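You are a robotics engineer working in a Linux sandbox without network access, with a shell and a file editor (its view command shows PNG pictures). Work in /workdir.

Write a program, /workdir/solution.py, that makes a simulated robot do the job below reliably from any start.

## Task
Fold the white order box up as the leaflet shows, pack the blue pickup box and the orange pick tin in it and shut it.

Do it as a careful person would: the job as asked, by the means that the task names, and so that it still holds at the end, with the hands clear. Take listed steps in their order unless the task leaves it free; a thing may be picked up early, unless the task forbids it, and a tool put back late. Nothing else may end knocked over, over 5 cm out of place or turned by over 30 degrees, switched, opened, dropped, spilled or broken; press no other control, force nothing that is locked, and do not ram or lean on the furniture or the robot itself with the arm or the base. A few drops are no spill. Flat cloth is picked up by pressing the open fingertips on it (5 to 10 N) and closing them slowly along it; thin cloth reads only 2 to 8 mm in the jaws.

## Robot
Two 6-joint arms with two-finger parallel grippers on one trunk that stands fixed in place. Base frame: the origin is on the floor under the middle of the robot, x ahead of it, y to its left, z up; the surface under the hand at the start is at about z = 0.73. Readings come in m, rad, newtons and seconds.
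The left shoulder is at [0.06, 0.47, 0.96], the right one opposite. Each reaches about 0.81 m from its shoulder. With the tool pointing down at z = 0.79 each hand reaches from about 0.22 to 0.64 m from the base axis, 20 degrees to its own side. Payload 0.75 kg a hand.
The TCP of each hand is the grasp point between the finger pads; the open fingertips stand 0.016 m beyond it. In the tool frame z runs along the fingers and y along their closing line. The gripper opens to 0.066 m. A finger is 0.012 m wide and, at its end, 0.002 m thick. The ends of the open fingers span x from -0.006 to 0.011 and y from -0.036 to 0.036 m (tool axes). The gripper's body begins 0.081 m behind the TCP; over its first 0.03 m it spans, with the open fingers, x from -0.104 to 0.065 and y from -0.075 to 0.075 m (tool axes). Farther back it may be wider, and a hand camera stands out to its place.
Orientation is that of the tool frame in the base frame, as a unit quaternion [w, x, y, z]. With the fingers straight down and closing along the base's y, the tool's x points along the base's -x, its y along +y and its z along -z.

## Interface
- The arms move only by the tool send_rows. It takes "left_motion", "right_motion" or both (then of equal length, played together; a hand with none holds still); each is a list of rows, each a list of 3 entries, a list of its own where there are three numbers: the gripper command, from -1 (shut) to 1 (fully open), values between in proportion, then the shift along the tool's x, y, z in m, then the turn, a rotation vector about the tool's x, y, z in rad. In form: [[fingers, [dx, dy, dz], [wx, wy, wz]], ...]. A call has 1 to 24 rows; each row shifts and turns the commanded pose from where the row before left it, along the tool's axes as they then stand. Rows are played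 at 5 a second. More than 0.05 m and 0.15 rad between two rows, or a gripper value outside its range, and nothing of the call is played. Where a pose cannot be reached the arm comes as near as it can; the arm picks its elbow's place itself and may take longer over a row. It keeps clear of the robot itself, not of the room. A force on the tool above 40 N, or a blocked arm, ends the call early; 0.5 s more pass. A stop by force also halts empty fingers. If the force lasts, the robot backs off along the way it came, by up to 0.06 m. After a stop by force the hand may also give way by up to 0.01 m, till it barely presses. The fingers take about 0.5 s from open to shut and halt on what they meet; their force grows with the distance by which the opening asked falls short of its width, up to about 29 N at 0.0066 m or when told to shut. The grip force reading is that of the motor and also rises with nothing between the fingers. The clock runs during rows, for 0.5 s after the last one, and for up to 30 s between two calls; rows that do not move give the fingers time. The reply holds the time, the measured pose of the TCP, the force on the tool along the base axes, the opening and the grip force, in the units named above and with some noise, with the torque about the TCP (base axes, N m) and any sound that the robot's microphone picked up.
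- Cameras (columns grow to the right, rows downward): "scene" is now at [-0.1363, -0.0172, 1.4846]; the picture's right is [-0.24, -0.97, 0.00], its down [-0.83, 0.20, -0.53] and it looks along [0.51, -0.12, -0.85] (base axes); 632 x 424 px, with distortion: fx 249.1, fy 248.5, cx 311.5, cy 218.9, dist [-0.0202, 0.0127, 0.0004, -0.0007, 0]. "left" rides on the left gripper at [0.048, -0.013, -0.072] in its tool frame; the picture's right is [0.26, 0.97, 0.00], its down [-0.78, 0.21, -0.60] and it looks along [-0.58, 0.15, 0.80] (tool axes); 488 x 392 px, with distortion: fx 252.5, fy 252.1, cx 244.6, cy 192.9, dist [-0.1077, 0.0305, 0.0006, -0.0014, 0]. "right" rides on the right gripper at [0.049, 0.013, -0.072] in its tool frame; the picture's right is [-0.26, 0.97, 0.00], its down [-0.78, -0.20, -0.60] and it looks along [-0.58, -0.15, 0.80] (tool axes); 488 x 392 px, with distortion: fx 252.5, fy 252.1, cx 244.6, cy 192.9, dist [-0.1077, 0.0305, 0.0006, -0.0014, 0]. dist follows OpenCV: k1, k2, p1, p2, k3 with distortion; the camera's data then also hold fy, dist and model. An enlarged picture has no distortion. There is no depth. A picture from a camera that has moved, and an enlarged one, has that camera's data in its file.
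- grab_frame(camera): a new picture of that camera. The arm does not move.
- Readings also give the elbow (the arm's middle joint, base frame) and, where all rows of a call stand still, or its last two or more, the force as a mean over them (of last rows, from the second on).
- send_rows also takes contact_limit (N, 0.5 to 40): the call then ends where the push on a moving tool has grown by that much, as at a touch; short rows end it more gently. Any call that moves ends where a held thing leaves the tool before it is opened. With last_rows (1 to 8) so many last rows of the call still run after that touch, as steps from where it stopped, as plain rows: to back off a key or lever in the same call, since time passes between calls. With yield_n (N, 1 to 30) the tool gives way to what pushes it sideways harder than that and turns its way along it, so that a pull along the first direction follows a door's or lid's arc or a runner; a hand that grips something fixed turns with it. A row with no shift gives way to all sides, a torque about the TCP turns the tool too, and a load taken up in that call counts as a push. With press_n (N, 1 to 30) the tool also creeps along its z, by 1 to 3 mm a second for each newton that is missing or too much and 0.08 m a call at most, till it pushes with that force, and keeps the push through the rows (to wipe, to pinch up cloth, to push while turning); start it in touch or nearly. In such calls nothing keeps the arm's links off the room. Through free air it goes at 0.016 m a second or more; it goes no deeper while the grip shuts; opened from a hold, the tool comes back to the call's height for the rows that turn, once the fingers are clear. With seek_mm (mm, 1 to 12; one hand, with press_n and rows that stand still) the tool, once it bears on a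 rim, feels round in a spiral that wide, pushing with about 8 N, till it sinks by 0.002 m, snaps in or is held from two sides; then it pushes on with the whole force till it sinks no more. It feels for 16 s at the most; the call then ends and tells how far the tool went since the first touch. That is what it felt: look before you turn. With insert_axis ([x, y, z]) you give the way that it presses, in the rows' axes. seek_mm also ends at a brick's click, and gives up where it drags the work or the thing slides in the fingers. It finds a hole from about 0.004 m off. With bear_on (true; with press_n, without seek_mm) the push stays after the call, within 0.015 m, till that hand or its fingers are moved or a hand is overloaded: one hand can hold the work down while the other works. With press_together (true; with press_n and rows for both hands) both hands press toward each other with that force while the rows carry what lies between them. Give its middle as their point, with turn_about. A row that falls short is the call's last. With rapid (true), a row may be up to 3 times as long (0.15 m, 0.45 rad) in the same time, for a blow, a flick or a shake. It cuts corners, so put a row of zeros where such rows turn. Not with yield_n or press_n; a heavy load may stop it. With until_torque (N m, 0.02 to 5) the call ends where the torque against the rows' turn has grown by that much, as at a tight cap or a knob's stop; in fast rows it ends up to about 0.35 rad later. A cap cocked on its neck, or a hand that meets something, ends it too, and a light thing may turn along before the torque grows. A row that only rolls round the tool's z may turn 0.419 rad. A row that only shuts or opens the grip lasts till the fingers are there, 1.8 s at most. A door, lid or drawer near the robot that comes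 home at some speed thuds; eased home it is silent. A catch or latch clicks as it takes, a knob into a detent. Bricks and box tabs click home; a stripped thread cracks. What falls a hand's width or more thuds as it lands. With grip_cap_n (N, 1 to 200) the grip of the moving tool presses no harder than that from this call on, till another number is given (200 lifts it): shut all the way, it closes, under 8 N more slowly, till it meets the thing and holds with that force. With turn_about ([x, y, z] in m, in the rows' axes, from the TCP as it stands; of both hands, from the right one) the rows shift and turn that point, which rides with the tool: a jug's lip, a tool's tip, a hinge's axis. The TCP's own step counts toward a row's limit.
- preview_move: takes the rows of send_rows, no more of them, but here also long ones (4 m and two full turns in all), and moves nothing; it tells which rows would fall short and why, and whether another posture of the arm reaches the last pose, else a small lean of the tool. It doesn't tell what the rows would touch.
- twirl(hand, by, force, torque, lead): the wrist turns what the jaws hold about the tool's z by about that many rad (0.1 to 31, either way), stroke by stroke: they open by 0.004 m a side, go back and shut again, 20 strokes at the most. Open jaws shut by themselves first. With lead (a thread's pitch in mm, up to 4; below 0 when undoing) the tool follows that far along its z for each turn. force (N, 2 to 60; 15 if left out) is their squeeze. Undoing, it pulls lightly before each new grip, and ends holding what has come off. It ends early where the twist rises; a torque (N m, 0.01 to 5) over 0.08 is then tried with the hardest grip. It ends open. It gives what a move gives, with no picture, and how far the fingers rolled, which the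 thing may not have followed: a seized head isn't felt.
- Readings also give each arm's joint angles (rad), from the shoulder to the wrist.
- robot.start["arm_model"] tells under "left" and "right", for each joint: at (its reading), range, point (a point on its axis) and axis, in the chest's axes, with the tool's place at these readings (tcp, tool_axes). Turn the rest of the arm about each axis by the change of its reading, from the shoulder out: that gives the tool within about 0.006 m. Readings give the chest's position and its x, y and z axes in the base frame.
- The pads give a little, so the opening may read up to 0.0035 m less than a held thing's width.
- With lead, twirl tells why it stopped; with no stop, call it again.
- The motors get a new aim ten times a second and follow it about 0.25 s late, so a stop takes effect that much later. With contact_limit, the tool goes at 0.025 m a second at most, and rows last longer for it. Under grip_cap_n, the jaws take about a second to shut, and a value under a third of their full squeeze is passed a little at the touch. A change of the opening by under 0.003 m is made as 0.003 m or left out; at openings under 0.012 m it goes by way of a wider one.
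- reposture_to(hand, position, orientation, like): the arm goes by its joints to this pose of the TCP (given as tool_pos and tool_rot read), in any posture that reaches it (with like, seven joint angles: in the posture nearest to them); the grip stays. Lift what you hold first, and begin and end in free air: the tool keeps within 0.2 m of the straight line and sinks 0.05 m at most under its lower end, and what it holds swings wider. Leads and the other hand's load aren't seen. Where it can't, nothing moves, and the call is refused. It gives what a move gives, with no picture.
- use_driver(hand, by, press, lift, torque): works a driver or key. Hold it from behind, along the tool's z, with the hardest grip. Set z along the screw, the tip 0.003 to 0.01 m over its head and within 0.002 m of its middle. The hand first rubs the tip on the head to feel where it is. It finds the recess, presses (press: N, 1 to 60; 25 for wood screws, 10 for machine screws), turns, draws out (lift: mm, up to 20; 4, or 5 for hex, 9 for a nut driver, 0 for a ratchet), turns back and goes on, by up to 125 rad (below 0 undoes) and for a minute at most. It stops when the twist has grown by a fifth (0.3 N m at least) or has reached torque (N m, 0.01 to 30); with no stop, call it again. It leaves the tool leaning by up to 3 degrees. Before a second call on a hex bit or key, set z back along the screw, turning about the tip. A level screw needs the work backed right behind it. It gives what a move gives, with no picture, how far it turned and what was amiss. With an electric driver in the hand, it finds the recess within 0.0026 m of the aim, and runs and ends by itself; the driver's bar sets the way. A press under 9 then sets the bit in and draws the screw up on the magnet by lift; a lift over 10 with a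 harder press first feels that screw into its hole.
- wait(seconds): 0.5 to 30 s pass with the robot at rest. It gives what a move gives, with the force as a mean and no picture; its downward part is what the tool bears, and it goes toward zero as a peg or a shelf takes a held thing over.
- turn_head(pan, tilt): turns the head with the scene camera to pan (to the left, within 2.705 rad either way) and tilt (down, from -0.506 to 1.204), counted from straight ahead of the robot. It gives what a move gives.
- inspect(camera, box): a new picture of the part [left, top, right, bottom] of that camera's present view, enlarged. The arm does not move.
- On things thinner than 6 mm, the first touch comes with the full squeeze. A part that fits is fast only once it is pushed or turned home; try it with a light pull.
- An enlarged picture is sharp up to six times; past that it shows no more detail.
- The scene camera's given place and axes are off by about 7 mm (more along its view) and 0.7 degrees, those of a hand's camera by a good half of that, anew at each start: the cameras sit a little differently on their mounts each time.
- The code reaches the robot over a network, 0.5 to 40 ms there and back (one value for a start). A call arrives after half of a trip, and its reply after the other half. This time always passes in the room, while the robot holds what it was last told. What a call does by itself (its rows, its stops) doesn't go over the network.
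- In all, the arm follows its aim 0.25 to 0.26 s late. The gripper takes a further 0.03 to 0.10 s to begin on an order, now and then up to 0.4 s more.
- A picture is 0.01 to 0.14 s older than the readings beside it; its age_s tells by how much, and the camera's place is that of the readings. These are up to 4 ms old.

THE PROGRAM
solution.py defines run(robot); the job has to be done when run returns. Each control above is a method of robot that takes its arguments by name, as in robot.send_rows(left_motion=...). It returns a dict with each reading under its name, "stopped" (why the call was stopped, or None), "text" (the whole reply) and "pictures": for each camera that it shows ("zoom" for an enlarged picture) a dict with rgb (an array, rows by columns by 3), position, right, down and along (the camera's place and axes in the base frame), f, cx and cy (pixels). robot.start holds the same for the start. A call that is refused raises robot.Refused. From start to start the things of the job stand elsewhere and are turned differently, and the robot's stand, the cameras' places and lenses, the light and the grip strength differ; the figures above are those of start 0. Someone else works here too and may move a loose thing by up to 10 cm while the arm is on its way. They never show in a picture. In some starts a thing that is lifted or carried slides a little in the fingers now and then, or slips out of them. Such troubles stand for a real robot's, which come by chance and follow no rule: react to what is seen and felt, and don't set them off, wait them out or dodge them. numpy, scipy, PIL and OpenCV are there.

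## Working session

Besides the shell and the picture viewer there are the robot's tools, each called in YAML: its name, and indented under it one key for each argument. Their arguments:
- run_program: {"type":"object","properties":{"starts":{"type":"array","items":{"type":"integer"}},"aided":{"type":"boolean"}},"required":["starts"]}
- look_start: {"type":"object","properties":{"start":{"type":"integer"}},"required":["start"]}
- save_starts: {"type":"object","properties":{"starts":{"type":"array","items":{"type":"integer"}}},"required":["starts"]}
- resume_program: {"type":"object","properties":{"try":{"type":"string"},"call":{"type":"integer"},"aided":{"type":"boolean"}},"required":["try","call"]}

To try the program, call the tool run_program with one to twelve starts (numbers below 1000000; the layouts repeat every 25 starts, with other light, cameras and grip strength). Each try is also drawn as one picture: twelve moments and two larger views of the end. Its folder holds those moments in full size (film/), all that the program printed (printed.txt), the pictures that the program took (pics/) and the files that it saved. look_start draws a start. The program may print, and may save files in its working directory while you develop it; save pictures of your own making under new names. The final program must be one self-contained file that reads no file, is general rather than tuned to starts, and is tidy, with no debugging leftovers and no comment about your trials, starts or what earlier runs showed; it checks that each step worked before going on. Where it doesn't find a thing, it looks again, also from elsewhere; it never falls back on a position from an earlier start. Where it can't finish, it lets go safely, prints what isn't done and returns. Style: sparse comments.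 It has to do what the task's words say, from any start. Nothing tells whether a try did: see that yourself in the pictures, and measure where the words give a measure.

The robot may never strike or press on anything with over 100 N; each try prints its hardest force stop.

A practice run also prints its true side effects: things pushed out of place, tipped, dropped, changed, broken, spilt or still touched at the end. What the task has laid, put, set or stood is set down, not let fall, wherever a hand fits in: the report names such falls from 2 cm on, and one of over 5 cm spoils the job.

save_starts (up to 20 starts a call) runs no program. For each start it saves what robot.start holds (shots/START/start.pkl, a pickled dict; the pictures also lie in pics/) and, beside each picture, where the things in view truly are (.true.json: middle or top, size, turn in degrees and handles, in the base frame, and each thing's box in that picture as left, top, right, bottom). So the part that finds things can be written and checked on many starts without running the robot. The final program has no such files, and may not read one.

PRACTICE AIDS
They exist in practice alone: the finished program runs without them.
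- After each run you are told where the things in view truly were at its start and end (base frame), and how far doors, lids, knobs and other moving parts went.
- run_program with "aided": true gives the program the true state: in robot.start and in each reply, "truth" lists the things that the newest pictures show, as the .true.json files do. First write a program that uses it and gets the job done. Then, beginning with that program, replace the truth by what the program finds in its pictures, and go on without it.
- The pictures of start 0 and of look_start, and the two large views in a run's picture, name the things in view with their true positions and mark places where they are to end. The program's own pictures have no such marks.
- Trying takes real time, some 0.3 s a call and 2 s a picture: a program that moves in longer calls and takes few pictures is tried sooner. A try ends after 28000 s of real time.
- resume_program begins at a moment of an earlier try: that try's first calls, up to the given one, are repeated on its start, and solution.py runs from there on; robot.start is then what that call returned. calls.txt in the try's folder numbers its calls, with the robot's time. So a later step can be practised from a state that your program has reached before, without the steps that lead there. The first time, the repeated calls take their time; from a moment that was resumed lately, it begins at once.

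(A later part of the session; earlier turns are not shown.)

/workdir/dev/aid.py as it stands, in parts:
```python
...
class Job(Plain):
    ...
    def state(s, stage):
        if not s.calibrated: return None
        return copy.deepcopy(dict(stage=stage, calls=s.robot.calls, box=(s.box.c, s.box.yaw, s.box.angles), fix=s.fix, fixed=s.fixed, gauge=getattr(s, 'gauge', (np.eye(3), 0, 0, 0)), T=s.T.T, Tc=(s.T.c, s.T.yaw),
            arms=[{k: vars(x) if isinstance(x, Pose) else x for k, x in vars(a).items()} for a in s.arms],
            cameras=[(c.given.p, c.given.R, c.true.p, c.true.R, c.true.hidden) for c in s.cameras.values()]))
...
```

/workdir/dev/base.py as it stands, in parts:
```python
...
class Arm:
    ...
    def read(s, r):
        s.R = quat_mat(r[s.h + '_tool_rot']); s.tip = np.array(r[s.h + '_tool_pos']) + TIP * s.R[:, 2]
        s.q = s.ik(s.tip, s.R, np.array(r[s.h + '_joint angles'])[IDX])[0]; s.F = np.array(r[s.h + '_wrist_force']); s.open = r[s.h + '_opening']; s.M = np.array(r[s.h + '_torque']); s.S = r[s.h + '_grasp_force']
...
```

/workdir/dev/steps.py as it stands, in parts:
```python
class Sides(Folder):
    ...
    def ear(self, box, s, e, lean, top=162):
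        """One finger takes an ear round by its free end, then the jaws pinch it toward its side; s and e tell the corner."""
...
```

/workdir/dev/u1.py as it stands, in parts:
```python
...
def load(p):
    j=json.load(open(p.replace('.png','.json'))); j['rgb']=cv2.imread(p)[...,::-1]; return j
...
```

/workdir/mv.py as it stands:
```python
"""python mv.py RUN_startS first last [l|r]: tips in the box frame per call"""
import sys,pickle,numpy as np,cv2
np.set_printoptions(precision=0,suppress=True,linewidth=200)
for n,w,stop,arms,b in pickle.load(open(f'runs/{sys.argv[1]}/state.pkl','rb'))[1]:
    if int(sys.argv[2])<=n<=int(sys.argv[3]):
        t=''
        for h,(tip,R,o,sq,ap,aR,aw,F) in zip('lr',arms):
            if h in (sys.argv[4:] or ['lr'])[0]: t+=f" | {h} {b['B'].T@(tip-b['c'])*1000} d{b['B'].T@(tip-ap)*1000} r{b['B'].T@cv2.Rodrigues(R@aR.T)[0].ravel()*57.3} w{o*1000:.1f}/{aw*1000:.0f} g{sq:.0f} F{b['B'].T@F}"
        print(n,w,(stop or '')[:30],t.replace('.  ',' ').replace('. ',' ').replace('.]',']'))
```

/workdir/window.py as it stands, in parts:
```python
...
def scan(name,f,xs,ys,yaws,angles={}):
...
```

run_program:
  starts: [15,33,9]
  aided: true

```text
start 15: the program ran to its end; ended at 829 s after 764 calls; force stops 0; side effects: none; picture: runs/083_start15/film.png
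truly, at the start (base frame, m): white order box middle [0.453, 0.127, 0.731], turned -6.0 degrees; blue pickup box middle [0.388, -0.248, 0.749], turned 149.0 degrees; white order box inside top [0.453, 0.129, 0.733], turned -6.0 degrees; orange pick tin middle [0.437, -0.176, 0.747], turned 141.0 degrees; white order box left side middle [0.337, 0.139, 0.731], turned to 0.0 degrees (shut 90.0, open 0.0); white order box left front ear middle [0.325, 0.017, 0.731], turned to -0.0 degrees (shut 90.0, open 0.0); white order box left back ear middle [0.349, 0.259, 0.731], turned to 0.0 degrees (shut 90.0, open 0.0); white order box front wall middle [0.441, 0.006, 0.731], turned to -0.0 degrees (shut 90.0, open 0.0); white order box back wall middle [0.465, 0.249, 0.731], turned to -0.0 degrees (shut 90.0, open 0.0); white order box wall top middle [0.438, -0.022, 0.731], turned to -0.0 degrees (shut 90.0, open 0.0); order board middle [0.412, -0.213, 0.734], turned 146.0 degrees; white order box inner wall middle [0.436, -0.05, 0.731], turned to 0.0 degrees (shut 90.0, open 0.0); white order box right side middle [0.569, 0.116, 0.731], turned to 0.0 degrees (shut 90.0, open 0.0); white order box left lid wing middle [0.37, 0.378, 0.731], turned to 0.0 degrees (shut 90.0, open 0.0); white order box lid middle [0.476, 0.365, 0.731], turned to 0.0 degrees (shut 90.0, open 0.0); white order box right front ear middle [0.557, -0.006, 0.731], turned to -0.0 degrees (shut 90.0, open 0.0)
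truly, at the end (base frame, m): white order box middle [0.351, -0.01, 0.731], turned -80.0 degrees; blue pickup box middle [0.393, -0.252, 0.749], turned 152.0 degrees; white order box inside top [0.353, -0.01, 0.733], turned -80.0 degrees; orange pick tin middle [0.437, -0.177, 0.747], turned 145.0 degrees; order board middle [0.414, -0.218, 0.734], turned 150.0 degrees; white order box right side middle [0.367, -0.101, 0.757], turned to 89.2 degrees (shut 90.0, open 0.0); white order box right lid wing middle [0.484, -0.078, 0.86], turned to 83.4 degrees (shut 90.0, open 0.0); white order box wall top middle [0.259, -0.026, 0.782], turned to 81.4 degrees (shut 90.0, open 0.0); white order box inner wall middle [0.263, -0.025, 0.758], turned to 97.7 degrees (shut 90.0, open 0.0); white order box front wall middle [0.256, -0.026, 0.757], turned to 89.5 degrees (shut 90.0, open 0.0); white order box right back ear middle [0.454, -0.057, 0.757], turned to 89.6 degrees (shut 90.0, open 0.0); white order box lid flap middle [0.496, 0.015, 0.967], turned to -6.5 degrees (shut 90.0, open 0.0); white order box lid middle [0.489, 0.013, 0.856], turned to 46.6 degrees (shut 90.0, open 0.0); white order box back wall middle [0.465, 0.009, 0.748], turned to 40.6 degrees (shut 90.0, open 0.0); white order box left side middle [0.336, 0.081, 0.757], turned to 88.8 degrees (shut 90.0, open 0.0); white order box left lid wing middle [0.456, 0.092, 0.86], turned to 100.1 degrees (shut 90.0, open 0.0)
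truly, parts that move: white order box left side turns from 90 (shut) to 0 (open) degrees: 0 at the start, 0 to 134.4 on the way, 88.8 at the end; white order box left front ear turns from 90 (shut) to 0 (open) degrees: -0 at the start, -0.4 to 164.2 on the way, 89.6 at the end; white order box left back ear turns from 90 (shut) to 0 (open) degrees: 0 at the start, -0.4 to 157 on the way, 84.8 at the end; white order box front wall turns from 90 (shut) to 0 (open) degrees: -0 at the start, -0 to 90.6 on the way, 89.5 at the end; white order box back wall turns from 90 (shut) to 0 (open) degrees: -0 at the start, -2.8 to 90.5 on the way, 40.6 at the end; white order box wall top turns from 90 (shut) to 0 (open) degrees: -0 at the start, -0.1 to 98.2 on the way, 81.4 at the end; white order box inner wall turns from 90 (shut) to 0 (open) degrees: 0 at the start, 0 to 110.3 on the way, 97.7 at the end; white order box right side turns from 90 (shut) to 0 (open) degrees: 0 at the start, 0 to 134.5 on the way, 89.2 at the end

[5] found457 124 -6  ERR 4 -5 0.3;
[16] 427 118 8  ERR 4 -5 -0.1;
[25] 431 120 11  ERR 4 -5 -0.2; cal 0.7 w66/66;
[81] calibrated422 124 10  ERR -5 -1 -0.3;
[86] 422 124 10 ;
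[97] 431 123 12 ; engaged 50 [49, 1] w0/52; pried RS33 w0/52;
[117] 432 124 11 RS8; engaged 48 [47, 0] w51/0; pried LS31 w51/0;
[141] 432 125 11 LS7; engaged 46 [46, 0] w37/0; swept RS134 w36/0;
[175] 427 125 14 RS68; engaged 48 [47, 1] w0/37; swept LS134 w0/35;
[207] 435 127 17 LS67;
[218] 417 109 2 ;
[229] 401 108 -1 ;
[240] 397 109 -2 ; half RBE62 RS81 0 w60/0; round RBE169 w14/0;
[261] 397 110 -2 RBE90; half LBE69 LS83 -1 w60/0; round LBE157 w16/0;
[282] 402 107 -3 LBE83;
[293] 395 108 -3 ; half RFE58 RS78 0 w0/60; round RFE169 w0/15;
[314] 395 107 -3 RFE90; half LFE61 LS86 3 w0/60; round LFE164 w0/16;
[335] 397 107 -3 LFE88; tipped LS92 FW40 w3/0;
[357] 396 100 -7 LS91 FW14; over FW91 WT64 IW14 w3/56; down FW90 WT98 IW60 LFE90 RFE90 w3/34; vice FW90 WT70 IW110 w3/9;   heard: click, click
 press 2 WT81 [85.0, 2.0, 41.0] w0/9;
[412] 403 96 -8 ; gripped ? L-2 LF1 w2/8; A BW90 L24 LF-1 w2/9;
[443] 405 88 -9 BW46 L84 LF-18 ERR -1 -6 0.4 !BW60-14 !L70+14;
[446] 405 94 -9 BW38 L94 LF-20 !L90+4; r 3 w2/8;
[469] 344 20 -88 BW41 L45 !LF-5+9;
[490] 330 11 -89 BW41 L46; taken BW42 L56 LLW1 w2/66; pinched RLW1 w2/2; rolled BW38 L56 LLW134 w2/2; pinched LLW172 w5/2;
[537] 328 15 -92 BW44 L45 LLW95;[0.7, 0.6, 0.5] taken BW45 L52 RLW1 w64/2; pinched LLW167 w6/2; rolled BW43 L52 RLW135 w7/2; pinched RLW160 w6/9;
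[584] 338 10 -91 BW43 L47 RLW88; taken BW46 L52 RLW86 w64/2;starting over: a wing was not pinched flat (jaws at 0.0000)
  at 603 ['fold_wing:1208', 'wrap:1192']

[617] 349 2 -93 BW41 L49 RLW88;
[638] 332 9 -90 BW40 L48;[0.7, 0.6, 0.5] taken BW44 L54 RLW86 w66/2; pinched LLW164 w7/2; rolled BW41 L54 RLW136 w8/2;starting over: a wing was not pinched flat (jaws at 0.0392)
  at 675 ['fold_wing:1215', 'wrap:1192']

[689] 346 -8 -83 BW41 L45 RLW82;
[710] 329 11 -90 BW40 L46; taken BW44 L53 RLW82 w66/2; pinched LLW166 w7/2; rolled BW41 L54 RLW137 w7/2;starting over: a wing was not pinched flat (jaws at 0.0388)
  at 747 ['fold_wing:1215', 'wrap:1192']

[761] 348 -9 -81 BW42 L44 RLW83 !LF-6+11;[0.7, 0.5, 0.6]Not done: not folded: right lid wing
  at 761 ['work:1420', 'make_wings:1392', 'until:1355']

start 33: the program ran to its end; ended at 1067 s after 1006 calls; force stops 0; side effects: none; picture: runs/083_start33/film.png
truly, at the start (base frame, m): white order box middle [0.321, 0.136, 0.731], turned 13.0 degrees; blue pickup box middle [0.464, -0.274, 0.749], turned -131.0 degrees; white order box inside top [0.32, 0.138, 0.733], turned 13.0 degrees; orange pick tin middle [0.402, -0.214, 0.747], turned -139.0 degrees; white order box front wall middle [0.348, 0.018, 0.731], turned to -0.0 degrees (shut 90.0, open 0.0); white order box wall top middle [0.355, -0.01, 0.731], turned to -0.0 degrees (shut 90.0, open 0.0); white order box inner wall middle [0.361, -0.037, 0.731], turned to 0.0 degrees (shut 90.0, open 0.0); white order box right front ear middle [0.462, 0.044, 0.731], turned to -0.0 degrees (shut 90.0, open 0.0); white order box right side middle [0.434, 0.163, 0.731], turned to 0.0 degrees (shut 90.0, open 0.0); white order box left front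 ear middle [0.235, -0.009, 0.731], turned to -0.0 degrees (shut 90.0, open 0.0); order board middle [0.434, -0.245, 0.734], turned -134.0 degrees; white order box left side middle [0.207, 0.11, 0.731], turned to 0.0 degrees (shut 90.0, open 0.0); white order box back wall middle [0.293, 0.255, 0.731], turned to -0.0 degrees (shut 90.0, open 0.0); white order box right back ear middle [0.406, 0.281, 0.731], turned to 0.0 degrees (shut 90.0, open 0.0); orange cloth middle [0.719, -0.264, 0.749], its own corners [[0.625, -0.298, 0.731], [0.696, -0.343, 0.731], [0.746, -0.229, 0.753], [0.67, -0.237, 0.731]], 22% lying open; white order box lid middle [0.266, 0.369, 0.731], turned to -0.0 degrees (shut 90.0, open 0.0)
truly, at the end (base frame, m): white order box middle [0.365, 0.018, 0.731], turned -7.0 degrees; order board middle [0.43, -0.241, 0.734], turned -134.0 degrees; white order box wall top middle [0.354, -0.074, 0.782], turned to 81.1 degrees (shut 90.0, open 0.0); white order box front wall middle [0.353, -0.078, 0.757], turned to 89.5 degrees (shut 90.0, open 0.0); white order box inner wall middle [0.354, -0.071, 0.758], turned to 98.0 degrees (shut 90.0, open 0.0); white order box lid flap middle [0.355, -0.066, 0.754], turned to 85.4 degrees (shut 90.0, open 0.0); white order box lid middle [0.366, 0.025, 0.778], turned to 94.4 degrees (shut 90.0, open 0.0); white order box left side middle [0.274, 0.03, 0.757], turned to 89.6 degrees (shut 90.0, open 0.0); white order box left lid wing middle [0.283, 0.033, 0.759], turned to 99.8 degrees (shut 90.0, open 0.0); white order box right side middle [0.456, 0.007, 0.757], turned to 89.6 degrees (shut 90.0, open 0.0); white order box right lid wing middle [0.45, 0.012, 0.758], turned to 94.6 degrees (shut 90.0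, open 0.0); yellow band t-shirt middle [0.655, 0.614, 0.765], its own corners (two of the hem, then the upper outer ends) [[0.651, 0.533, 0.732], [0.632, 0.609, 0.731], [0.753, 0.63, 0.731], [0.582, 0.553, 0.733]], the middle of its top edge [0.708, 0.706, 0.732], 17% lying open; white order box back wall middle [0.377, 0.115, 0.757], turned to 87.7 degrees (shut 90.0, open 0.0)
truly, parts that move: white order box front wall turns from 90 (shut) to 0 (open) degrees: -0 at the start, -0 to 90.5 on the way, 89.5 at the end; white order box wall top turns from 90 (shut) to 0 (open) degrees: -0 at the start, -0.1 to 98.1 on the way, 81.1 at the end; white order box inner wall turns from 90 (shut) to 0 (open) degrees: 0 at the start, 0 to 110 on the way, 98 at the end; white order box right front ear turns from 90 (shut) to 0 (open) degrees: -0 at the start, -1.8 to 167.2 on the way, 89.6 at the end; white order box right side turns from 90 (shut) to 0 (open) degrees: 0 at the start, 0 to 135.5 on the way, 89.6 at the end; white order box left front ear turns from 90 (shut) to 0 (open) degrees: -0 at the start, -8.6 to 164.8 on the way, 89.6 at the end; white order box left side turns from 90 (shut) to 0 (open) degrees: 0 at the start, 0 to 139.2 on the way, 89.6 at the end; white order box back wall turns from 90 (shut) to 0 (open) degrees: -0 at the start, -3.5 to 90.5 on the way, 87.7 at the end
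d RFE167 w0/16;
[344] 397 110 -3 RFE90; half LFE57 LS87 8 w0/60; round LFE165 w0/15;
[365] 397 110 -3 LFE89; tipped LS92 FW41 w3/0;
[387] 393 101 -8 LS91 FW16; over FW90 WT66 IW14 w3/57; down FW90 WT97 IW61 LFE90 RFE90 w3/34; vice FW90 WT70 IW110 w3/9;   heard: click, click
 press 2 WT81 [93.0, 2.0, 45.0] w0/9;
[442] 396 99 -6 ; gripped ? L-2 LF0 w2/8; A BW90 L21 LF-0 w2/9;
[473] 395 86 -7 BW49 L79 LF-16 ERR -0 -8 0.0 !BW64-15 !L64+15;
[476] 396 93 -6 BW42 L90 LF-20 !BW45-4 !L86+4; r 2 w2/8;
[499] 349 22 -88 BW40 L40;
[520] 330 10 -89 BW40 L41; taken BW46 L52 LLW0 w2/66; pinched RLW1 w2/2; rolled BW39 L53 LLW129 w3/3; pinched LLW170 w5/2;
[567] 334 15 -90 BW44 L40 LLW95; taken BW46 L52 RLW1 w64/2; pinched LLW165 w7/2; rolled BW43 L53 RLW134 w7/2;starting over: a wing was not pinched flat (jaws at 0.0384)
  at 604 ['fold_wing:1215', 'wrap:1192']

[618] 359 45 -70 BW41 L44 RLW72;
[641] 331 12 -88 BW40 L44; taken BW47 L51 RLW68 w66/2; pinched LLW165 w7/2; rolled BW42 L53 RLW135 w8/2;starting over: a wing was not pinched flat (jaws at 0.0372)
  at 678 ['fold_wing:1215', 'wrap:1192']

[692] 347 -14 -83 BW42 L42 RLW73;
[713] 331 10 -89 BW42 L42;[0.7, 0.5, 0.6] taken BW43 L54 RLW71 w66/2; pinched LLW166 w7/2; rolled BW38 L55 RLW134 w7/2;starting over: a wing was not pinched flat (jaws at 0.0399)
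  at 750 ['fold_wing:1215', 'wrap:1192']

[764] 342 -7 -82 BW40 L44 RLW76;
[785] 329 9 -89 BW41 L43; taken BW45 L53 RLW74 w66/2; pinched LLW165 w7/2; rolled BW40 L54 RLW134 w7/2; pinched RLW172 w6/5;
[832] 329 -5 -87 BW46 L39 RLW99 !BW42+4 !L44-5;[0.6, 0.5, 0.6]
[853] 331 9 -88 BW44 L40;[0.6, 0.5, 0.6] pinched RLW162 w2/7; folded BW40 L53 LF22 w2/7; folded BW40 L52 LF114 w2/8; folded BW40 L51 LF52 w2/7;
[900] 370 31 -6 BW32 L35 LF48;
[902] blue (array([0.28]), np.float64(1.0)) 7 -0 -6 -0 | 
[905] 370 31 -6 BW33 L34;
[909] blue (array([0.24]), np.float64(1.0)) 7 -0 -6 -0 | 0 1 1 -0 | 
[929] blue (array([0.3]), np.float64(1.0)) -0 0 2 0 | 
[932] 370 31 -6 BW33 L34;
[934] oran (array([0.4]), np.float64(1.0)) 1 3 3 3 | 
[937] 370 31 -6 BW33 L34;
[941] oran (array([0.25]), np.float64(1.0)) 1 3 3 3 | 5 7 -6 -2 | 
[964] oran (array([0.55]), np.float64(1.0)) -1 1 8 1 | 
[969] 370 31 -6 BW33 L34; lowered BW90 L62 LLW101 RLW96 LF49 w66/0; tuck 19 BW86 L75 LLW101 RLW96 LF98 w66/66; tuck 17 BW86 L76 LLW101 RLW96 LF117 w66/66; tuck 10 BW86 L83 LLW100 RLW95 LF117 w66/66; tuck 10 BW87 L84 LLW100 RLW95 LF92 w65/66; tuck 7 BW87 L88 LLW100 RLW95 LF90 w65/66;
[1006] 370 24 -6 BW86 L96 LF86;

start 9: the program ran to its end; ended at 979 s after 909 calls; force stops 0; side effects: none; picture: runs/083_start9/film.png
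truly, at the start (base frame, m): white order box middle [0.464, 0.083, 0.731], turned -8.0 degrees; blue pickup box middle [0.602, -0.294, 0.749], turned -150.0 degrees; white order box inside top [0.465, 0.085, 0.733], turned -8.0 degrees; orange pick tin middle [0.563, -0.217, 0.747], turned -158.0 degrees; white order box left side middle [0.349, 0.099, 0.731], turned to 0.0 degrees (shut 90.0, open 0.0); white order box inner wall middle [0.44, -0.093, 0.731], turned to 0.0 degrees (shut 90.0, open 0.0); white order box wall top middle [0.444, -0.066, 0.731], turned to -0.0 degrees (shut 90.0, open 0.0); white order box left front ear middle [0.332, -0.022, 0.731], turned to -0.0 degrees (shut 90.0, open 0.0); white order box front wall middle [0.448, -0.038, 0.731], turned to -0.0 degrees (shut 90.0, open 0.0); white order box left back ear middle [0.365, 0.219, 0.731], turned to 0.0 degrees (shut 90.0, open 0.0); white order box back wall middle [0.481, 0.204, 0.731], turned to -0.0 degrees (shut 90.0, open 0.0); order board middle [0.583, -0.257, 0.734], turned -153.0 degrees; white order box right front ear middle [0.563, -0.054, 0.731], turned to -0.0 degrees (shut 90.0, open 0.0); white order box right side middle [0.58, 0.067, 0.731], turned to 0.0 degrees (shut 90.0, open 0.0); white order box left lid wing middle [0.392, 0.337, 0.731], turned to 0.0 degrees (shut 90.0, open 0.0); white order box right back ear middle [0.596, 0.187, 0.731], turned to 0.0 degrees (shut 90.0, open 0.0)
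truly, at the end (base frame, m): white order box middle [0.482, -0.026, 0.731], turned -11.0 degrees; blue pickup box middle [0.602, -0.294, 0.749], turned -150.0 degrees; white order box inside top [0.483, -0.024, 0.733], turned -11.0 degrees; orange pick tin middle [0.563, -0.217, 0.747], turned -158.0 degrees; white order box left front ear middle [0.403, -0.105, 0.757], turned to 89.6 degrees (shut 90.0, open 0.0); white order box wall top middle [0.464, -0.118, 0.782], turned to 81.2 degrees (shut 90.0, open 0.0); white order box front wall middle [0.463, -0.121, 0.757], turned to 89.5 degrees (shut 90.0, open 0.0); white order box inner wall middle [0.465, -0.114, 0.758], turned to 97.9 degrees (shut 90.0, open 0.0); white order box left side middle [0.392, -0.008, 0.757], turned to 88.8 degrees (shut 90.0, open 0.0); order board middle [0.583, -0.257, 0.734], turned -153.0 degrees; white order box left lid wing middle [0.431, 0.147, 0.847], turned to 97.5 degrees (shut 90.0, open 0.0); white order box lid flap middle [0.521, 0.168, 0.938], turned to 58.0 degrees (shut 90.0, open 0.0); white order box right side middle [0.572, -0.044, 0.757], turned to 89.8 degrees (shut 90.0, open 0.0); white order box lid middle [0.517, 0.147, 0.836], turned to 45.5 degrees (shut 90.0, open 0.0); white order box left back ear middle [0.438, 0.08, 0.757], turned to 86.3 degrees (shut 90.0, open 0.0)
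truly, parts that move: white order box left side turns from 90 (shut) to 0 (open) degrees: 0 at the start, 0 to 140.1 on the way, 88.8 at the end; white order box inner wall turns from 90 (shut) to 0 (open) degrees: 0 at the start, 0 to 110.1 on the way, 97.9 at the end; white order box wall top turns from 90 (shut) to 0 (open) degrees: -0 at the start, -0.1 to 98.3 on the way, 81.2 at the end; white order box left front ear turns from 90 (shut) to 0 (open) degrees: -0 at the start, -11 to 164 on the way, 89.6 at the end; white order box front wall turns from 90 (shut) to 0 (open) degrees: -0 at the start, -0 to 90.5 on the way, 89.5 at the end; white order box left back ear turns from 90 (shut) to 0 (open) degrees: 0 at the start, -11 to 163.7 on the way, 86.3 at the end; white order box back wall turns from 90 (shut) to 0 (open) degrees: -0 at the start, -2.9 to 90.5 on the way, 23 at the end; white order box right front ear turns from 90 (shut) to 0 (open) degrees: -0 at the start, -1.4 to 167.1 on the way, 89.6 at the end
;
[211] 438 120 13 ; swept LS140 w0/36;
[239] 439 120 13 LS74;
[250] 412 108 2 ;
[261] 404 107 -0 ;
[272] 398 108 -2 ; half RBE57 RS82 -1 w60/0; round RBE168 w15/0;
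[293] 397 107 -2 RBE87; half LBE55 LS87 -3 w60/0; round LBE164 w16/0;
[314] 408 98 -7 LBE87;
[325] 396 107 -4 ; half RFE59 RS78 -1 w0/60; round RFE167 w0/15;
[346] 396 107 -4 RFE91; half LFE58 LS88 5 w0/60; round LFE164 w0/16;
[367] 396 107 -4 LFE88; tipped LS92 FW38 w3/0;
[389] 395 96 -8 LS90 FW14; over FW90 WT62 IW14 w3/57; down FW90 WT98 IW59 LFE90 RFE90 w3/34; vice FW90 WT70 IW110 w3/9;   heard: click, click
 press 2 WT81 [96.0, 1.0, 41.0] w0/9;
[444] 403 94 -9 ; gripped ? L-1 LF1 w2/8; A BW90 L21 LF2 w2/9;
[475] 405 88 -10 BW48 L80 LF-15 ERR -1 -4 0.0 !BW55-7 !L74+7;
[478] 406 91 -10 BW36 L97 LF-20; r 7 w2/8;
[501] 349 20 -89 BW42 L50 !RLW1+10;[0.7, 0.5, 0.6]
[522] 333 10 -89 BW42 L49 !RLW1+16;[0.7, 0.5, 0.6] taken BW43 L55 LLW1 w2/64; pinched RLW1 w2/2; rolled BW42 L52 LLW135 w2/3; pinched LLW168 w6/2;
[569] 332 13 -90 BW42 L53 LLW93;[0.7, 0.4, 0.6] taken BW43 L55 RLW0 w64/2; pinched LLW161 w8/2; rolled BW41 L54 RLW134 w8/2;starting over: a wing was not pinched flat (jaws at 0.0367)
  at 606 ['fold_wing:1215', 'wrap:1192']

[620] 347 -13 -86 BW39 L51 RLW68;[0.6, 0.4, 0.5]
[641] 334 3 -90 BW39 L51;[0.7, 0.4, 0.6] taken BW42 L56 RLW68 w66/2; pinched LLW163 w7/2; rolled BW39 L56 RLW136 w8/2; pinched RLW172 w7/5;
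[688] 337 -10 -88 BW42 L54 RLW97;[0.6, 0.4, 0.5]
[709] 329 10 -89 BW42 L53;[0.6, 0.4, 0.5] pinched RLW172 w2/3; folded BW37 L56 LF22 w2/3; folded BW37 L54 LF114 w2/3; folded BW37 L54 LF52 w2/3;
[756] 368 74 -8 BW31 L37 LF45;starting over: the flap was not gripped
  at 766 ['drag:1120', 'take_flap:1095', 'take_card:1084']

[781] 370 60 -14 BW30 L43;starting over: the flap was not gripped
  at 791 ['drag:1120', 'take_flap:1095', 'take_card:1084']

[806] 393 45 -14 BW26 L49;starting over: the flap was not gripped
  at 816 ['drag:1120', 'take_flap:1095', 'take_card:1084']

[831] 411 32 -14 BW26 L49;starting over: the flap was not gripped
  at 841 ['drag:1120', 'take_flap:1095', 'take_card:1084']

[856] 436 15 -11 BW25 L48;starting over: the flap was not gripped
  at 866 ['drag:1120', 'take_flap:1095', 'take_card:1084']

[881] 456 -2 -11 BW24 L48;starting over: the flap was not gripped
  at 891 ['drag:1120', 'take_flap:1095', 'take_card:1084']

[906] 473 -23 -11 BW21 L47;Not done: the box could not be brought into reach
  at 906 ['work:1420', 'make_flap:1398', 'until:1350', 'bring:1345']
```

View /workdir/runs/083_start33/film.png

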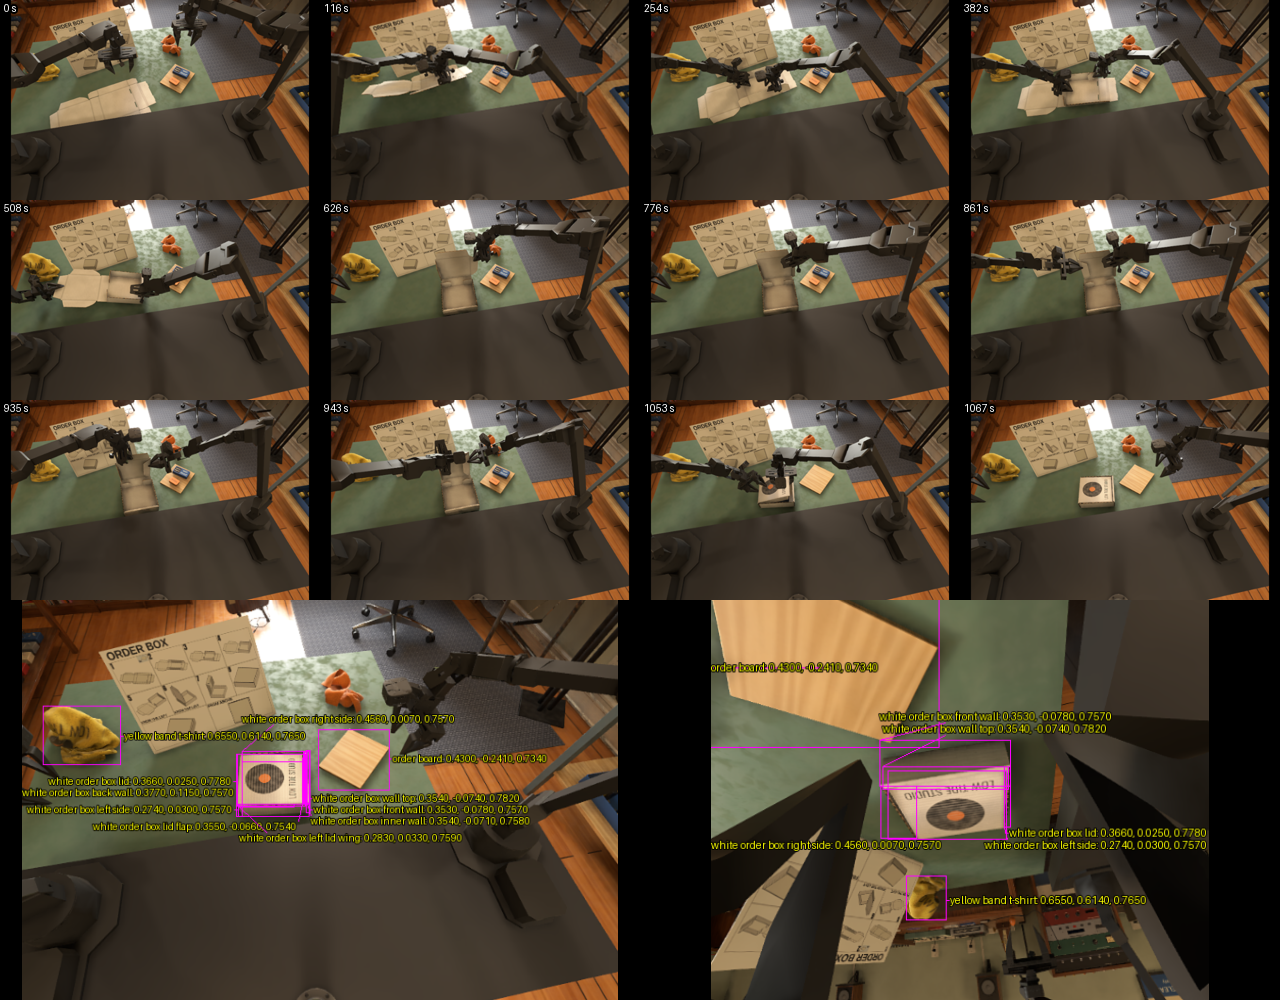

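```bash
cd /workdir; python mv.py 083_start9 744 781 l | cut -c1-150; python mv.py 083_start9 294 314 | cut -c1-200; ls -la runs/083_start9 | grep pkl
```

```text
745 carry:1103   | l [-150  54 224] d[ 0 -2 -1] r[-1 0 -0] w2.0/0 g25 F[-1 2 -0]
747 release:282   | l [ -2 119 224] d[-2 -1 -1] r[-0 0 0] w49.6/50 g0 F[1 0 0]
749 carry:1106   | l [-25 84 251] d[-4 0 -1] r[-0 0 0] w49.6/50 g0 F[ 2 -1 1]
751 park:289   | l [-104 430 255] d[1 1 3] r[ 1 -0 0] w64.6/65 g0 F[ 1 -1 -3]
753 park:289   | l [-110 433 213] d[0 1 3] r[ 1 -0 0] w64.6/66 g0 F[ 2 -1 -3]
758 take_flap:1094   | l [-26 218 247] d[-2 -0 -3] r[-0 1 -0] w64.6/66 g0 F[-0 0 4]
760 take_flap:1094   | l [-22 183 247] d[-1 -0 -3] r[-0 0 0] w64.6/66 g0 F[-0 0 2]
762 take_card:1082   | l [  2 203 209] d[2 1 1] r[0 0 0] w20.1/20 g0 F[ 1 -1 0]
764 grip:275   | l [  2 202 208] d[ 2 1 -1] r[-0 0 0] w0.0/0 g20 F[ 0 1 -1]
766 grip:275   | l [  2 203 208] d[ 2 1 -1] r[-0 0 0] w0.0/0 g19 F[0 0 0]
771 clear:1321   | l [  3 202 207] d[ 1 -0 -1] r[-0 0 0] w16.0/16 g0 F[-0 0 1]
773 clear:1321   | l [-15 190 298] d[ 0 2 -3] r[-0 0 0] w16.0/16 g0 F[-2 -0 4]
774 clear:1325   | l [-15 190 296] d[-0 2 -5] r[-0 1 0] w16.0/16 g0 F[-5 -2 12]
776 park:289   | l [-122 395 298] d[-1 1 2] r[ 1 -0 0] w66.0/66 g0 F[ 1 -1 -2]
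778 park:289   | l [-120 398 208] d[ 2 3 -2] r[ 0 -0 0] w66.0/66 g0 F[-2 -2 3]
295 ear:942   | l [-128 132  76] d[ 3 -2 4] r[-0 -1 -0] w0.0/0 g20 F[-1 -1 -5] | r [-61 -48 58] d[ 1 -3 -2] r[-1 -0 0] w0.0/0 g18 F[-0 0 0]
297 ear:943   | l [-128 132  76] d[ 3 -2 4] r[-0 -1 -0] w0.0/0 g20 F[ -1 -3 -10] | r [-60 -48 15] d[ 2 -3 -3] r[-0 -0 -0] w0.0/0 g18 F[-2 0 2]
299 ear:944   | l [-126 130  31] d[ 4 -4 4] r[-1 -1 -0] w0.0/0 g19 F[-1 0 -4] | r [-61 -47  6] d[ 1 -2 -0] r[-0 -0 0] w0.0/0 g18 F[ -1  1 -16]
301 ear:945   | l [-87 117 33] d[ 9 -3 6] r[-1 -1 0] w60.2/60 g0 F[-1 -4 -8] | r [-58 -49  5] d[ 4 -4 -0] r[-1 -0 0] w0.0/0 g18 F[  1  7 -17]
304 ear:950   | l [-83 66 33] d[13 11 6] r[ 0 -1 1] w15.6/15 g0 F[ -1 -10 -12] | r [-53 -53  5] d[ 9 -8 -1] r[-0 1 -2] w0.0/0 g17 F[  4 16 -36]
307 ear:952   | l [-88 105 89] d[ 3 -4 2] r[-0 -1 -0] w59.8/60 g0 F[-1 2 3] | r [-54 -53  5] d[ 8 -8 -0] r[-1 0 -1] w0.0/0 g18 F[  2 11 -23]
309 ear:953   | l [-88 105 90] d[ 4 -4 3] r[-0 -1 -0] w59.8/60 g0 F[-1 1 2] | r [-58 -46 90] d[ 4 -1 -6] r[-0 -0 -0] w0.0/0 g18 F[-2 -3 4]
311 park:289   | l [-109 369 207] d[-1 -1 -3] r[0 0 0] w66.0/66 g0 F[-2 1 6] | r [ -86 -391 209] d[-0 -1 -1] r[ 1 -0 -0] w65.6/66 g0 F[-1 -1 -0]
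-rw-r--r--   1 agent agent 9733403 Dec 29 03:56 log.pkl
-rw-r--r--   1 agent agent 2657492 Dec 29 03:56 state.pkl
```

```bash
cd /workdir && ls -la runs/083_*/printed.txt; python mv.py 083_start15 266 276 | cut -c1-200;  python mv.py 083_start15 245 253 | cut -c1-200; cat > v/w2.py <<'EOF'
exec(open('window.py').read())
for e in (1,-1):
  for s in (1,-1):
    def f(w):
        w.ear(s,e); w.worst={k:v for k,v in w.worst.items() if k==K}
    for K in ('g',): scan('ear%d%d'%(s,e),f,(.385,.40),(0.11,),(-6,0),{'left side':70,'right side':70})
EOF
python v/w2.py
```

```text
-rw-r--r-- 1 agent agent 2300 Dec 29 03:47 runs/083_start15/printed.txt
-rw-r--r-- 1 agent agent 3236 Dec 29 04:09 runs/083_start33/printed.txt
-rw-r--r-- 1 agent agent 2922 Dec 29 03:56 runs/083_start9/printed.txt
267 ear:944   | l [-127 131  30] d[ 4 -3 3] r[-0 -1 -0] w0.0/0 g24 F[-2 -5 -5] | r [-61 -47  6] d[ 1 -2 0] r[-0 -0 0] w0.0/0 g23 F[ -0  2 -17]
269 ear:945   | l [-91 119 32] d[ 5 -1 5] r[-0 -1 -1] w59.8/60 g0 F[ 0 -5 -8] | r [-61 -47  6] d[ 1 -2 0] r[-0 -0 0] w0.0/0 g24 F[  1  4 -20]
272 ear:950   | l [-86 70 32] d[10 14 5] r[ 1 -0 1] w15.7/15 g1 F[ -0 -12 -12] | r [-55 -51  6] d[ 7 -6 -0] r[-0 1 -2] w0.0/0 g24 F[  4 15 -38]
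275 ear:952   | l [-91 109 88] d[ 0 -1 1] r[ 0 -0 -1] w59.5/60 g0 F[ 1 -2 0] | r [-56 -51  6] d[ 6 -6 0] r[-1 0 -0] w0.0/0 g24 F[  2  9 -22]
246 ear:944   | l [124 129 27] d[-2 0 -0] r[ 1 1 -0] w0.0/0 g24 F[ 4 -3 -2] | r [ 61 -48  7] d[-1 -3 1] r[-1 -0 0] w0.0/0 g23 F[  1  5 -18]
248 ear:945   | l [ 95 118 28] d[-3 -0 1] r[ 0 0 -0] w60.2/60 g0 F[ 4 -4 -8] | r [ 61 -48  7] d[-1 -3 0] r[-1 -0 0] w0.0/0 g23 F[  2  4 -16]
251 ear:950   | l [98 61 28] d[3 6 1] r[1 0 0] w14.0/15 g1 F[ 2 -4 -1] | r [ 61 -48  7] d[-1 -3 0] r[-1 -0 0] w0.0/0 g23 F[  2  5 -17]
ear11 (0.385, 0.4)
  -6 0.11  3.4g  :950  3.9g  :950 
   0 0.11  4.4g  :950  6.0g  :950 
ear-11 (0.385, 0.4)
  -6 0.11 -0.7g  :950  3.4g  :950 
   0 0.11 -0.7g  :950 -0.7g  :950 
ear1-1 (0.385, 0.4)
  -6 0.11  5.9g  :950  8.0g  :950 Traceback (most recent call last):
  File "/workdir/v/w2.py", line 6, in <module>
    for K in ('g',): scan('ear%d%d'%(s,e),f,(.385,.40),(0.11,),(-6,0),{'left side':70,'right side':70})
                     ~~~~^^^^^^^^^^^^^^^^^^^^^^^^^^^^^^^^^^^^^^^^^^^^^^^^^^^^^^^^^^^^^^^^^^^^^^^^^^^^^^
  File "<string>", line 38, in scan
ValueError: min() iterable argument is empty
```

```bash
cd /workdir && python - <<'EOF'
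import pickle,numpy as np,cv2,re
np.set_printoptions(precision=0,suppress=True,linewidth=200)
for run in ('083_start15','083_start33','083_start9','082_start15','080_start11','080_start4','080_start15','080_start33'):
    M=pickle.load(open(f'runs/{run}/state.pkl','rb'))[1]
    R=[m for m in M if m[1].startswith('raise_lid')]
    t=open(f'runs/{run}/printed.txt').read(); i=t.index(' A BW'); print(run,re.sub(r'\s+',' ',t[i:t.index(' r ',i)+6]))
    B=R[0][4]['B']
    for n,w,stop,arms,b in R[2:6]:
        (lt,lR,lo,_,la,laR,_,lF),(rt,rR,ro,_,ra,raR,_,rF)=arms
        print('  ',n,w,'rel',(B.T@(lt-rt)*1000)[1:],'dl',(B.T@(lt-la)*1000)[1:],'dr',(B.T@(rt-ra)*1000)[1:],'rot',(B.T@cv2.Rodrigues(lR@laR.T)[0].ravel()*57.3)[0].round(),'F',(B.T@lF)[1:],(B.T@rF)[1:])
EOF
```

```text
083_start15  A BW90 L24 LF-1 w2/9; [443] 405 88 -9 BW46 L84 LF-18 ERR -1 -6 0.4 !BW60-14 !L70+14; [446] 405 94 -9 BW38 L94 LF-20 !L90+4; r 3 w
   437 raise_lid:1148 rel [412.  50.] dl [-7. -4.] dr [2. 2.] rot -1.0 F [4. 1.] [-1. -1.]
   439 raise_lid:1150 rel [ 98. 207.] dl [ 2. -0.] dr [1. 3.] rot -0.0 F [ 1. -4.] [ 2. -5.]
   442 raise_lid:1152 rel [ 95. 166.] dl [-7. 11.] dr [0. 1.] rot -0.0 F [  2. -11.] [ 2. -2.]
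   445 raise_lid:1158 rel [102. 151.] dl [-6. 10.] dr [0. 1.] rot -0.0 F [ 2. -7.] [ 1. -2.]
083_start33  A BW90 L21 LF-0 w2/9; [473] 395 86 -7 BW49 L79 LF-16 ERR -0 -8 0.0 !BW64-15 !L64+15; [476] 396 93 -6 BW42 L90 LF-20 !BW45-4 !L86+4; r 2 w
   467 raise_lid:1148 rel [414.  55.] dl [-9. -3.] dr [-2. -3.] rot -1.0 F [6. 2.] [-3.  3.]
   469 raise_lid:1150 rel [101. 216.] dl [5. 3.] dr [-3. -3.] rot -1.0 F [ 1. -5.] [-1.  4.]
   472 raise_lid:1152 rel [ 95. 176.] dl [-7. 16.] dr [-3. -4.] rot -1.0 F [  1. -14.] [-1.  4.]
   475 raise_lid:1158 rel [100. 158.] dl [-7. 14.] dr [-3. -4.] rot -1.0 F [ 1. -8.] [-2.  5.]
083_start9  A BW90 L21 LF2 w2/9; [475] 405 88 -10 BW48 L80 LF-15 ERR -1 -4 0.0 !BW55-7 !L74+7; [478] 406 91 -10 BW36 L97 LF-20; r 7 w
   469 raise_lid:1148 rel [416.  53.] dl [-4. -3.] dr [ 1. -0.] rot -1.0 F [2. 1.] [-2.  1.]
   471 raise_lid:1150 rel [103. 214.] dl [7. 4.] dr [-1. -1.] rot -0.0 F [ 0. -4.] [-0.  2.]
   474 raise_lid:1152 rel [ 99. 170.] dl [-3. 14.] dr [-1. -1.] rot -1.0 F [  1. -11.] [-0.  1.]
   477 raise_lid:1158 rel [ 98. 152.] dl [-3. 11.] dr [-1. -1.] rot -1.0 F [ 2. -4.] [-1.  3.]
082_start15  A BW90 L23 LF-0 w2/9; [491] 405 89 -10 BW49 L82 LF-18 !BW55-6 !L76+6; [494] 405 91 -10 BW39 L93 LF-20; r 9 w
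   485 raise_lid:1144 rel [417.  54.] dl [-3. -2.] dr [1. 0.] rot -1.0 F [1. 1.] [-3.  2.]
   487 raise_lid:1146 rel [ 99. 210.] dl [4. 1.] dr [1. 1.] rot -0.0 F [-1. -4.] [ 0. -0.]
   490 raise_lid:1148 rel [ 97. 166.] dl [-5. 11.] dr [0. 0.] rot -1.0 F [ 2. -9.] [ 2. -2.]
   493 raise_lid:1154 rel [101. 154.] dl [-4. 10.] dr [1. 0.] rot -1.0 F [ 2. -2.] [ 2. -1.]
080_start11  A BW90 L22 LF-0 w2/10; [394] 404 88 -7 BW53 L76 LF-17 ERR 0 -3 0.2 !BW59-5 !L71+5; [397] 404 91 -7 BW39 L93 LF-20; r 5 w
   388 raise_lid:1142 rel [414.  55.] dl [-8. -2.] dr [-1. -1.] rot -1.0 F [5. 2.] [-1.  2.]
   390 raise_lid:1144 rel [100. 212.] dl [3. 1.] dr [-4. -2.] rot 0.0 F [ 1. -4.] [-0.  4.]
   393 raise_lid:1146 rel [ 99. 169.] dl [-5. 10.] dr [-5. -3.] rot -0.0 F [  1. -11.] [-1.  5.]
   396 raise_lid:1152 rel [103. 153.] dl [-6.  9.] dr [-5. -3.] rot -0.0 F [ 1. -6.] [-0.  4.]
080_start4  A BW90 L22 LF0 w2/9; [446] 406 89 -7 BW49 L79 LF-16 !BW55-6 !L73+6; [449] 406 91 -7 BW38 L95 LF-21; r 7 w
   440 raise_lid:1142 rel [415.  54.] dl [-6. -3.] dr [-1. -1.] rot -1.0 F [ 3. -1.] [-2.  2.]
   442 raise_lid:1144 rel [102. 214.] dl [5. 3.] dr [-3. -1.] rot -0.0 F [ 0. -5.] [-0.  3.]
   445 raise_lid:1146 rel [102. 172.] dl [-2. 13.] dr [-4. -3.] rot -1.0 F [  1. -11.] [-0.  3.]
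   448 raise_lid:1152 rel [101. 154.] dl [-2. 10.] dr [-4. -3.] rot -1.0 F [ 1. -5.] [-0.  3.]
080_start15  A BW90 L26 LF0 w2/8; [471] 398 95 -8 BW41 L91 LF-19; r 12 
   465 raise_lid:1142 rel [421.  57.] dl [-3. -3.] dr [-2. -4.] rot -0.0 F [2. 2.] [-1.  2.]
   467 raise_lid:1144 rel [100. 209.] dl [ 5. -4.] dr [-3. -4.] rot 0.0 F [-1. -2.] [-1.  3.]
   470 raise_lid:1146 rel [ 97. 164.] dl [-4.  5.] dr [-3. -4.] rot -0.0 F [-1. -9.] [-0.  2.]
   473 raise_lid:1156 rel [200. 210.] dl [-2. -0.] dr [-3. -4.] rot -0.0 F [-0. -1.] [-1.  3.]
080_start33  A BW90 L23 LF0 w2/9; [499] 390 95 -8 BW45 L85 LF-18 !BW53-8 !L77+8; [502] 390 98 -8 BW39 L93 LF-21; r 7 w
   493 raise_lid:1142 rel [417.  50.] dl [-3. -4.] dr [1. 1.] rot -1.0 F [ 1. -0.] [-1.  0.]
   495 raise_lid:1144 rel [100. 210.] dl [6. 2.] dr [0. 1.] rot -0.0 F [-0. -4.] [ 0. -0.]
   498 raise_lid:1146 rel [ 98. 166.] dl [-3. 10.] dr [-0.  0.] rot -1.0 F [  1. -11.] [-0.  1.]
   501 raise_lid:1152 rel [ 99. 154.] dl [-4.  9.] dr [-0.  0.] rot -1.0 F [ 2. -4.] [-0.  1.]
```

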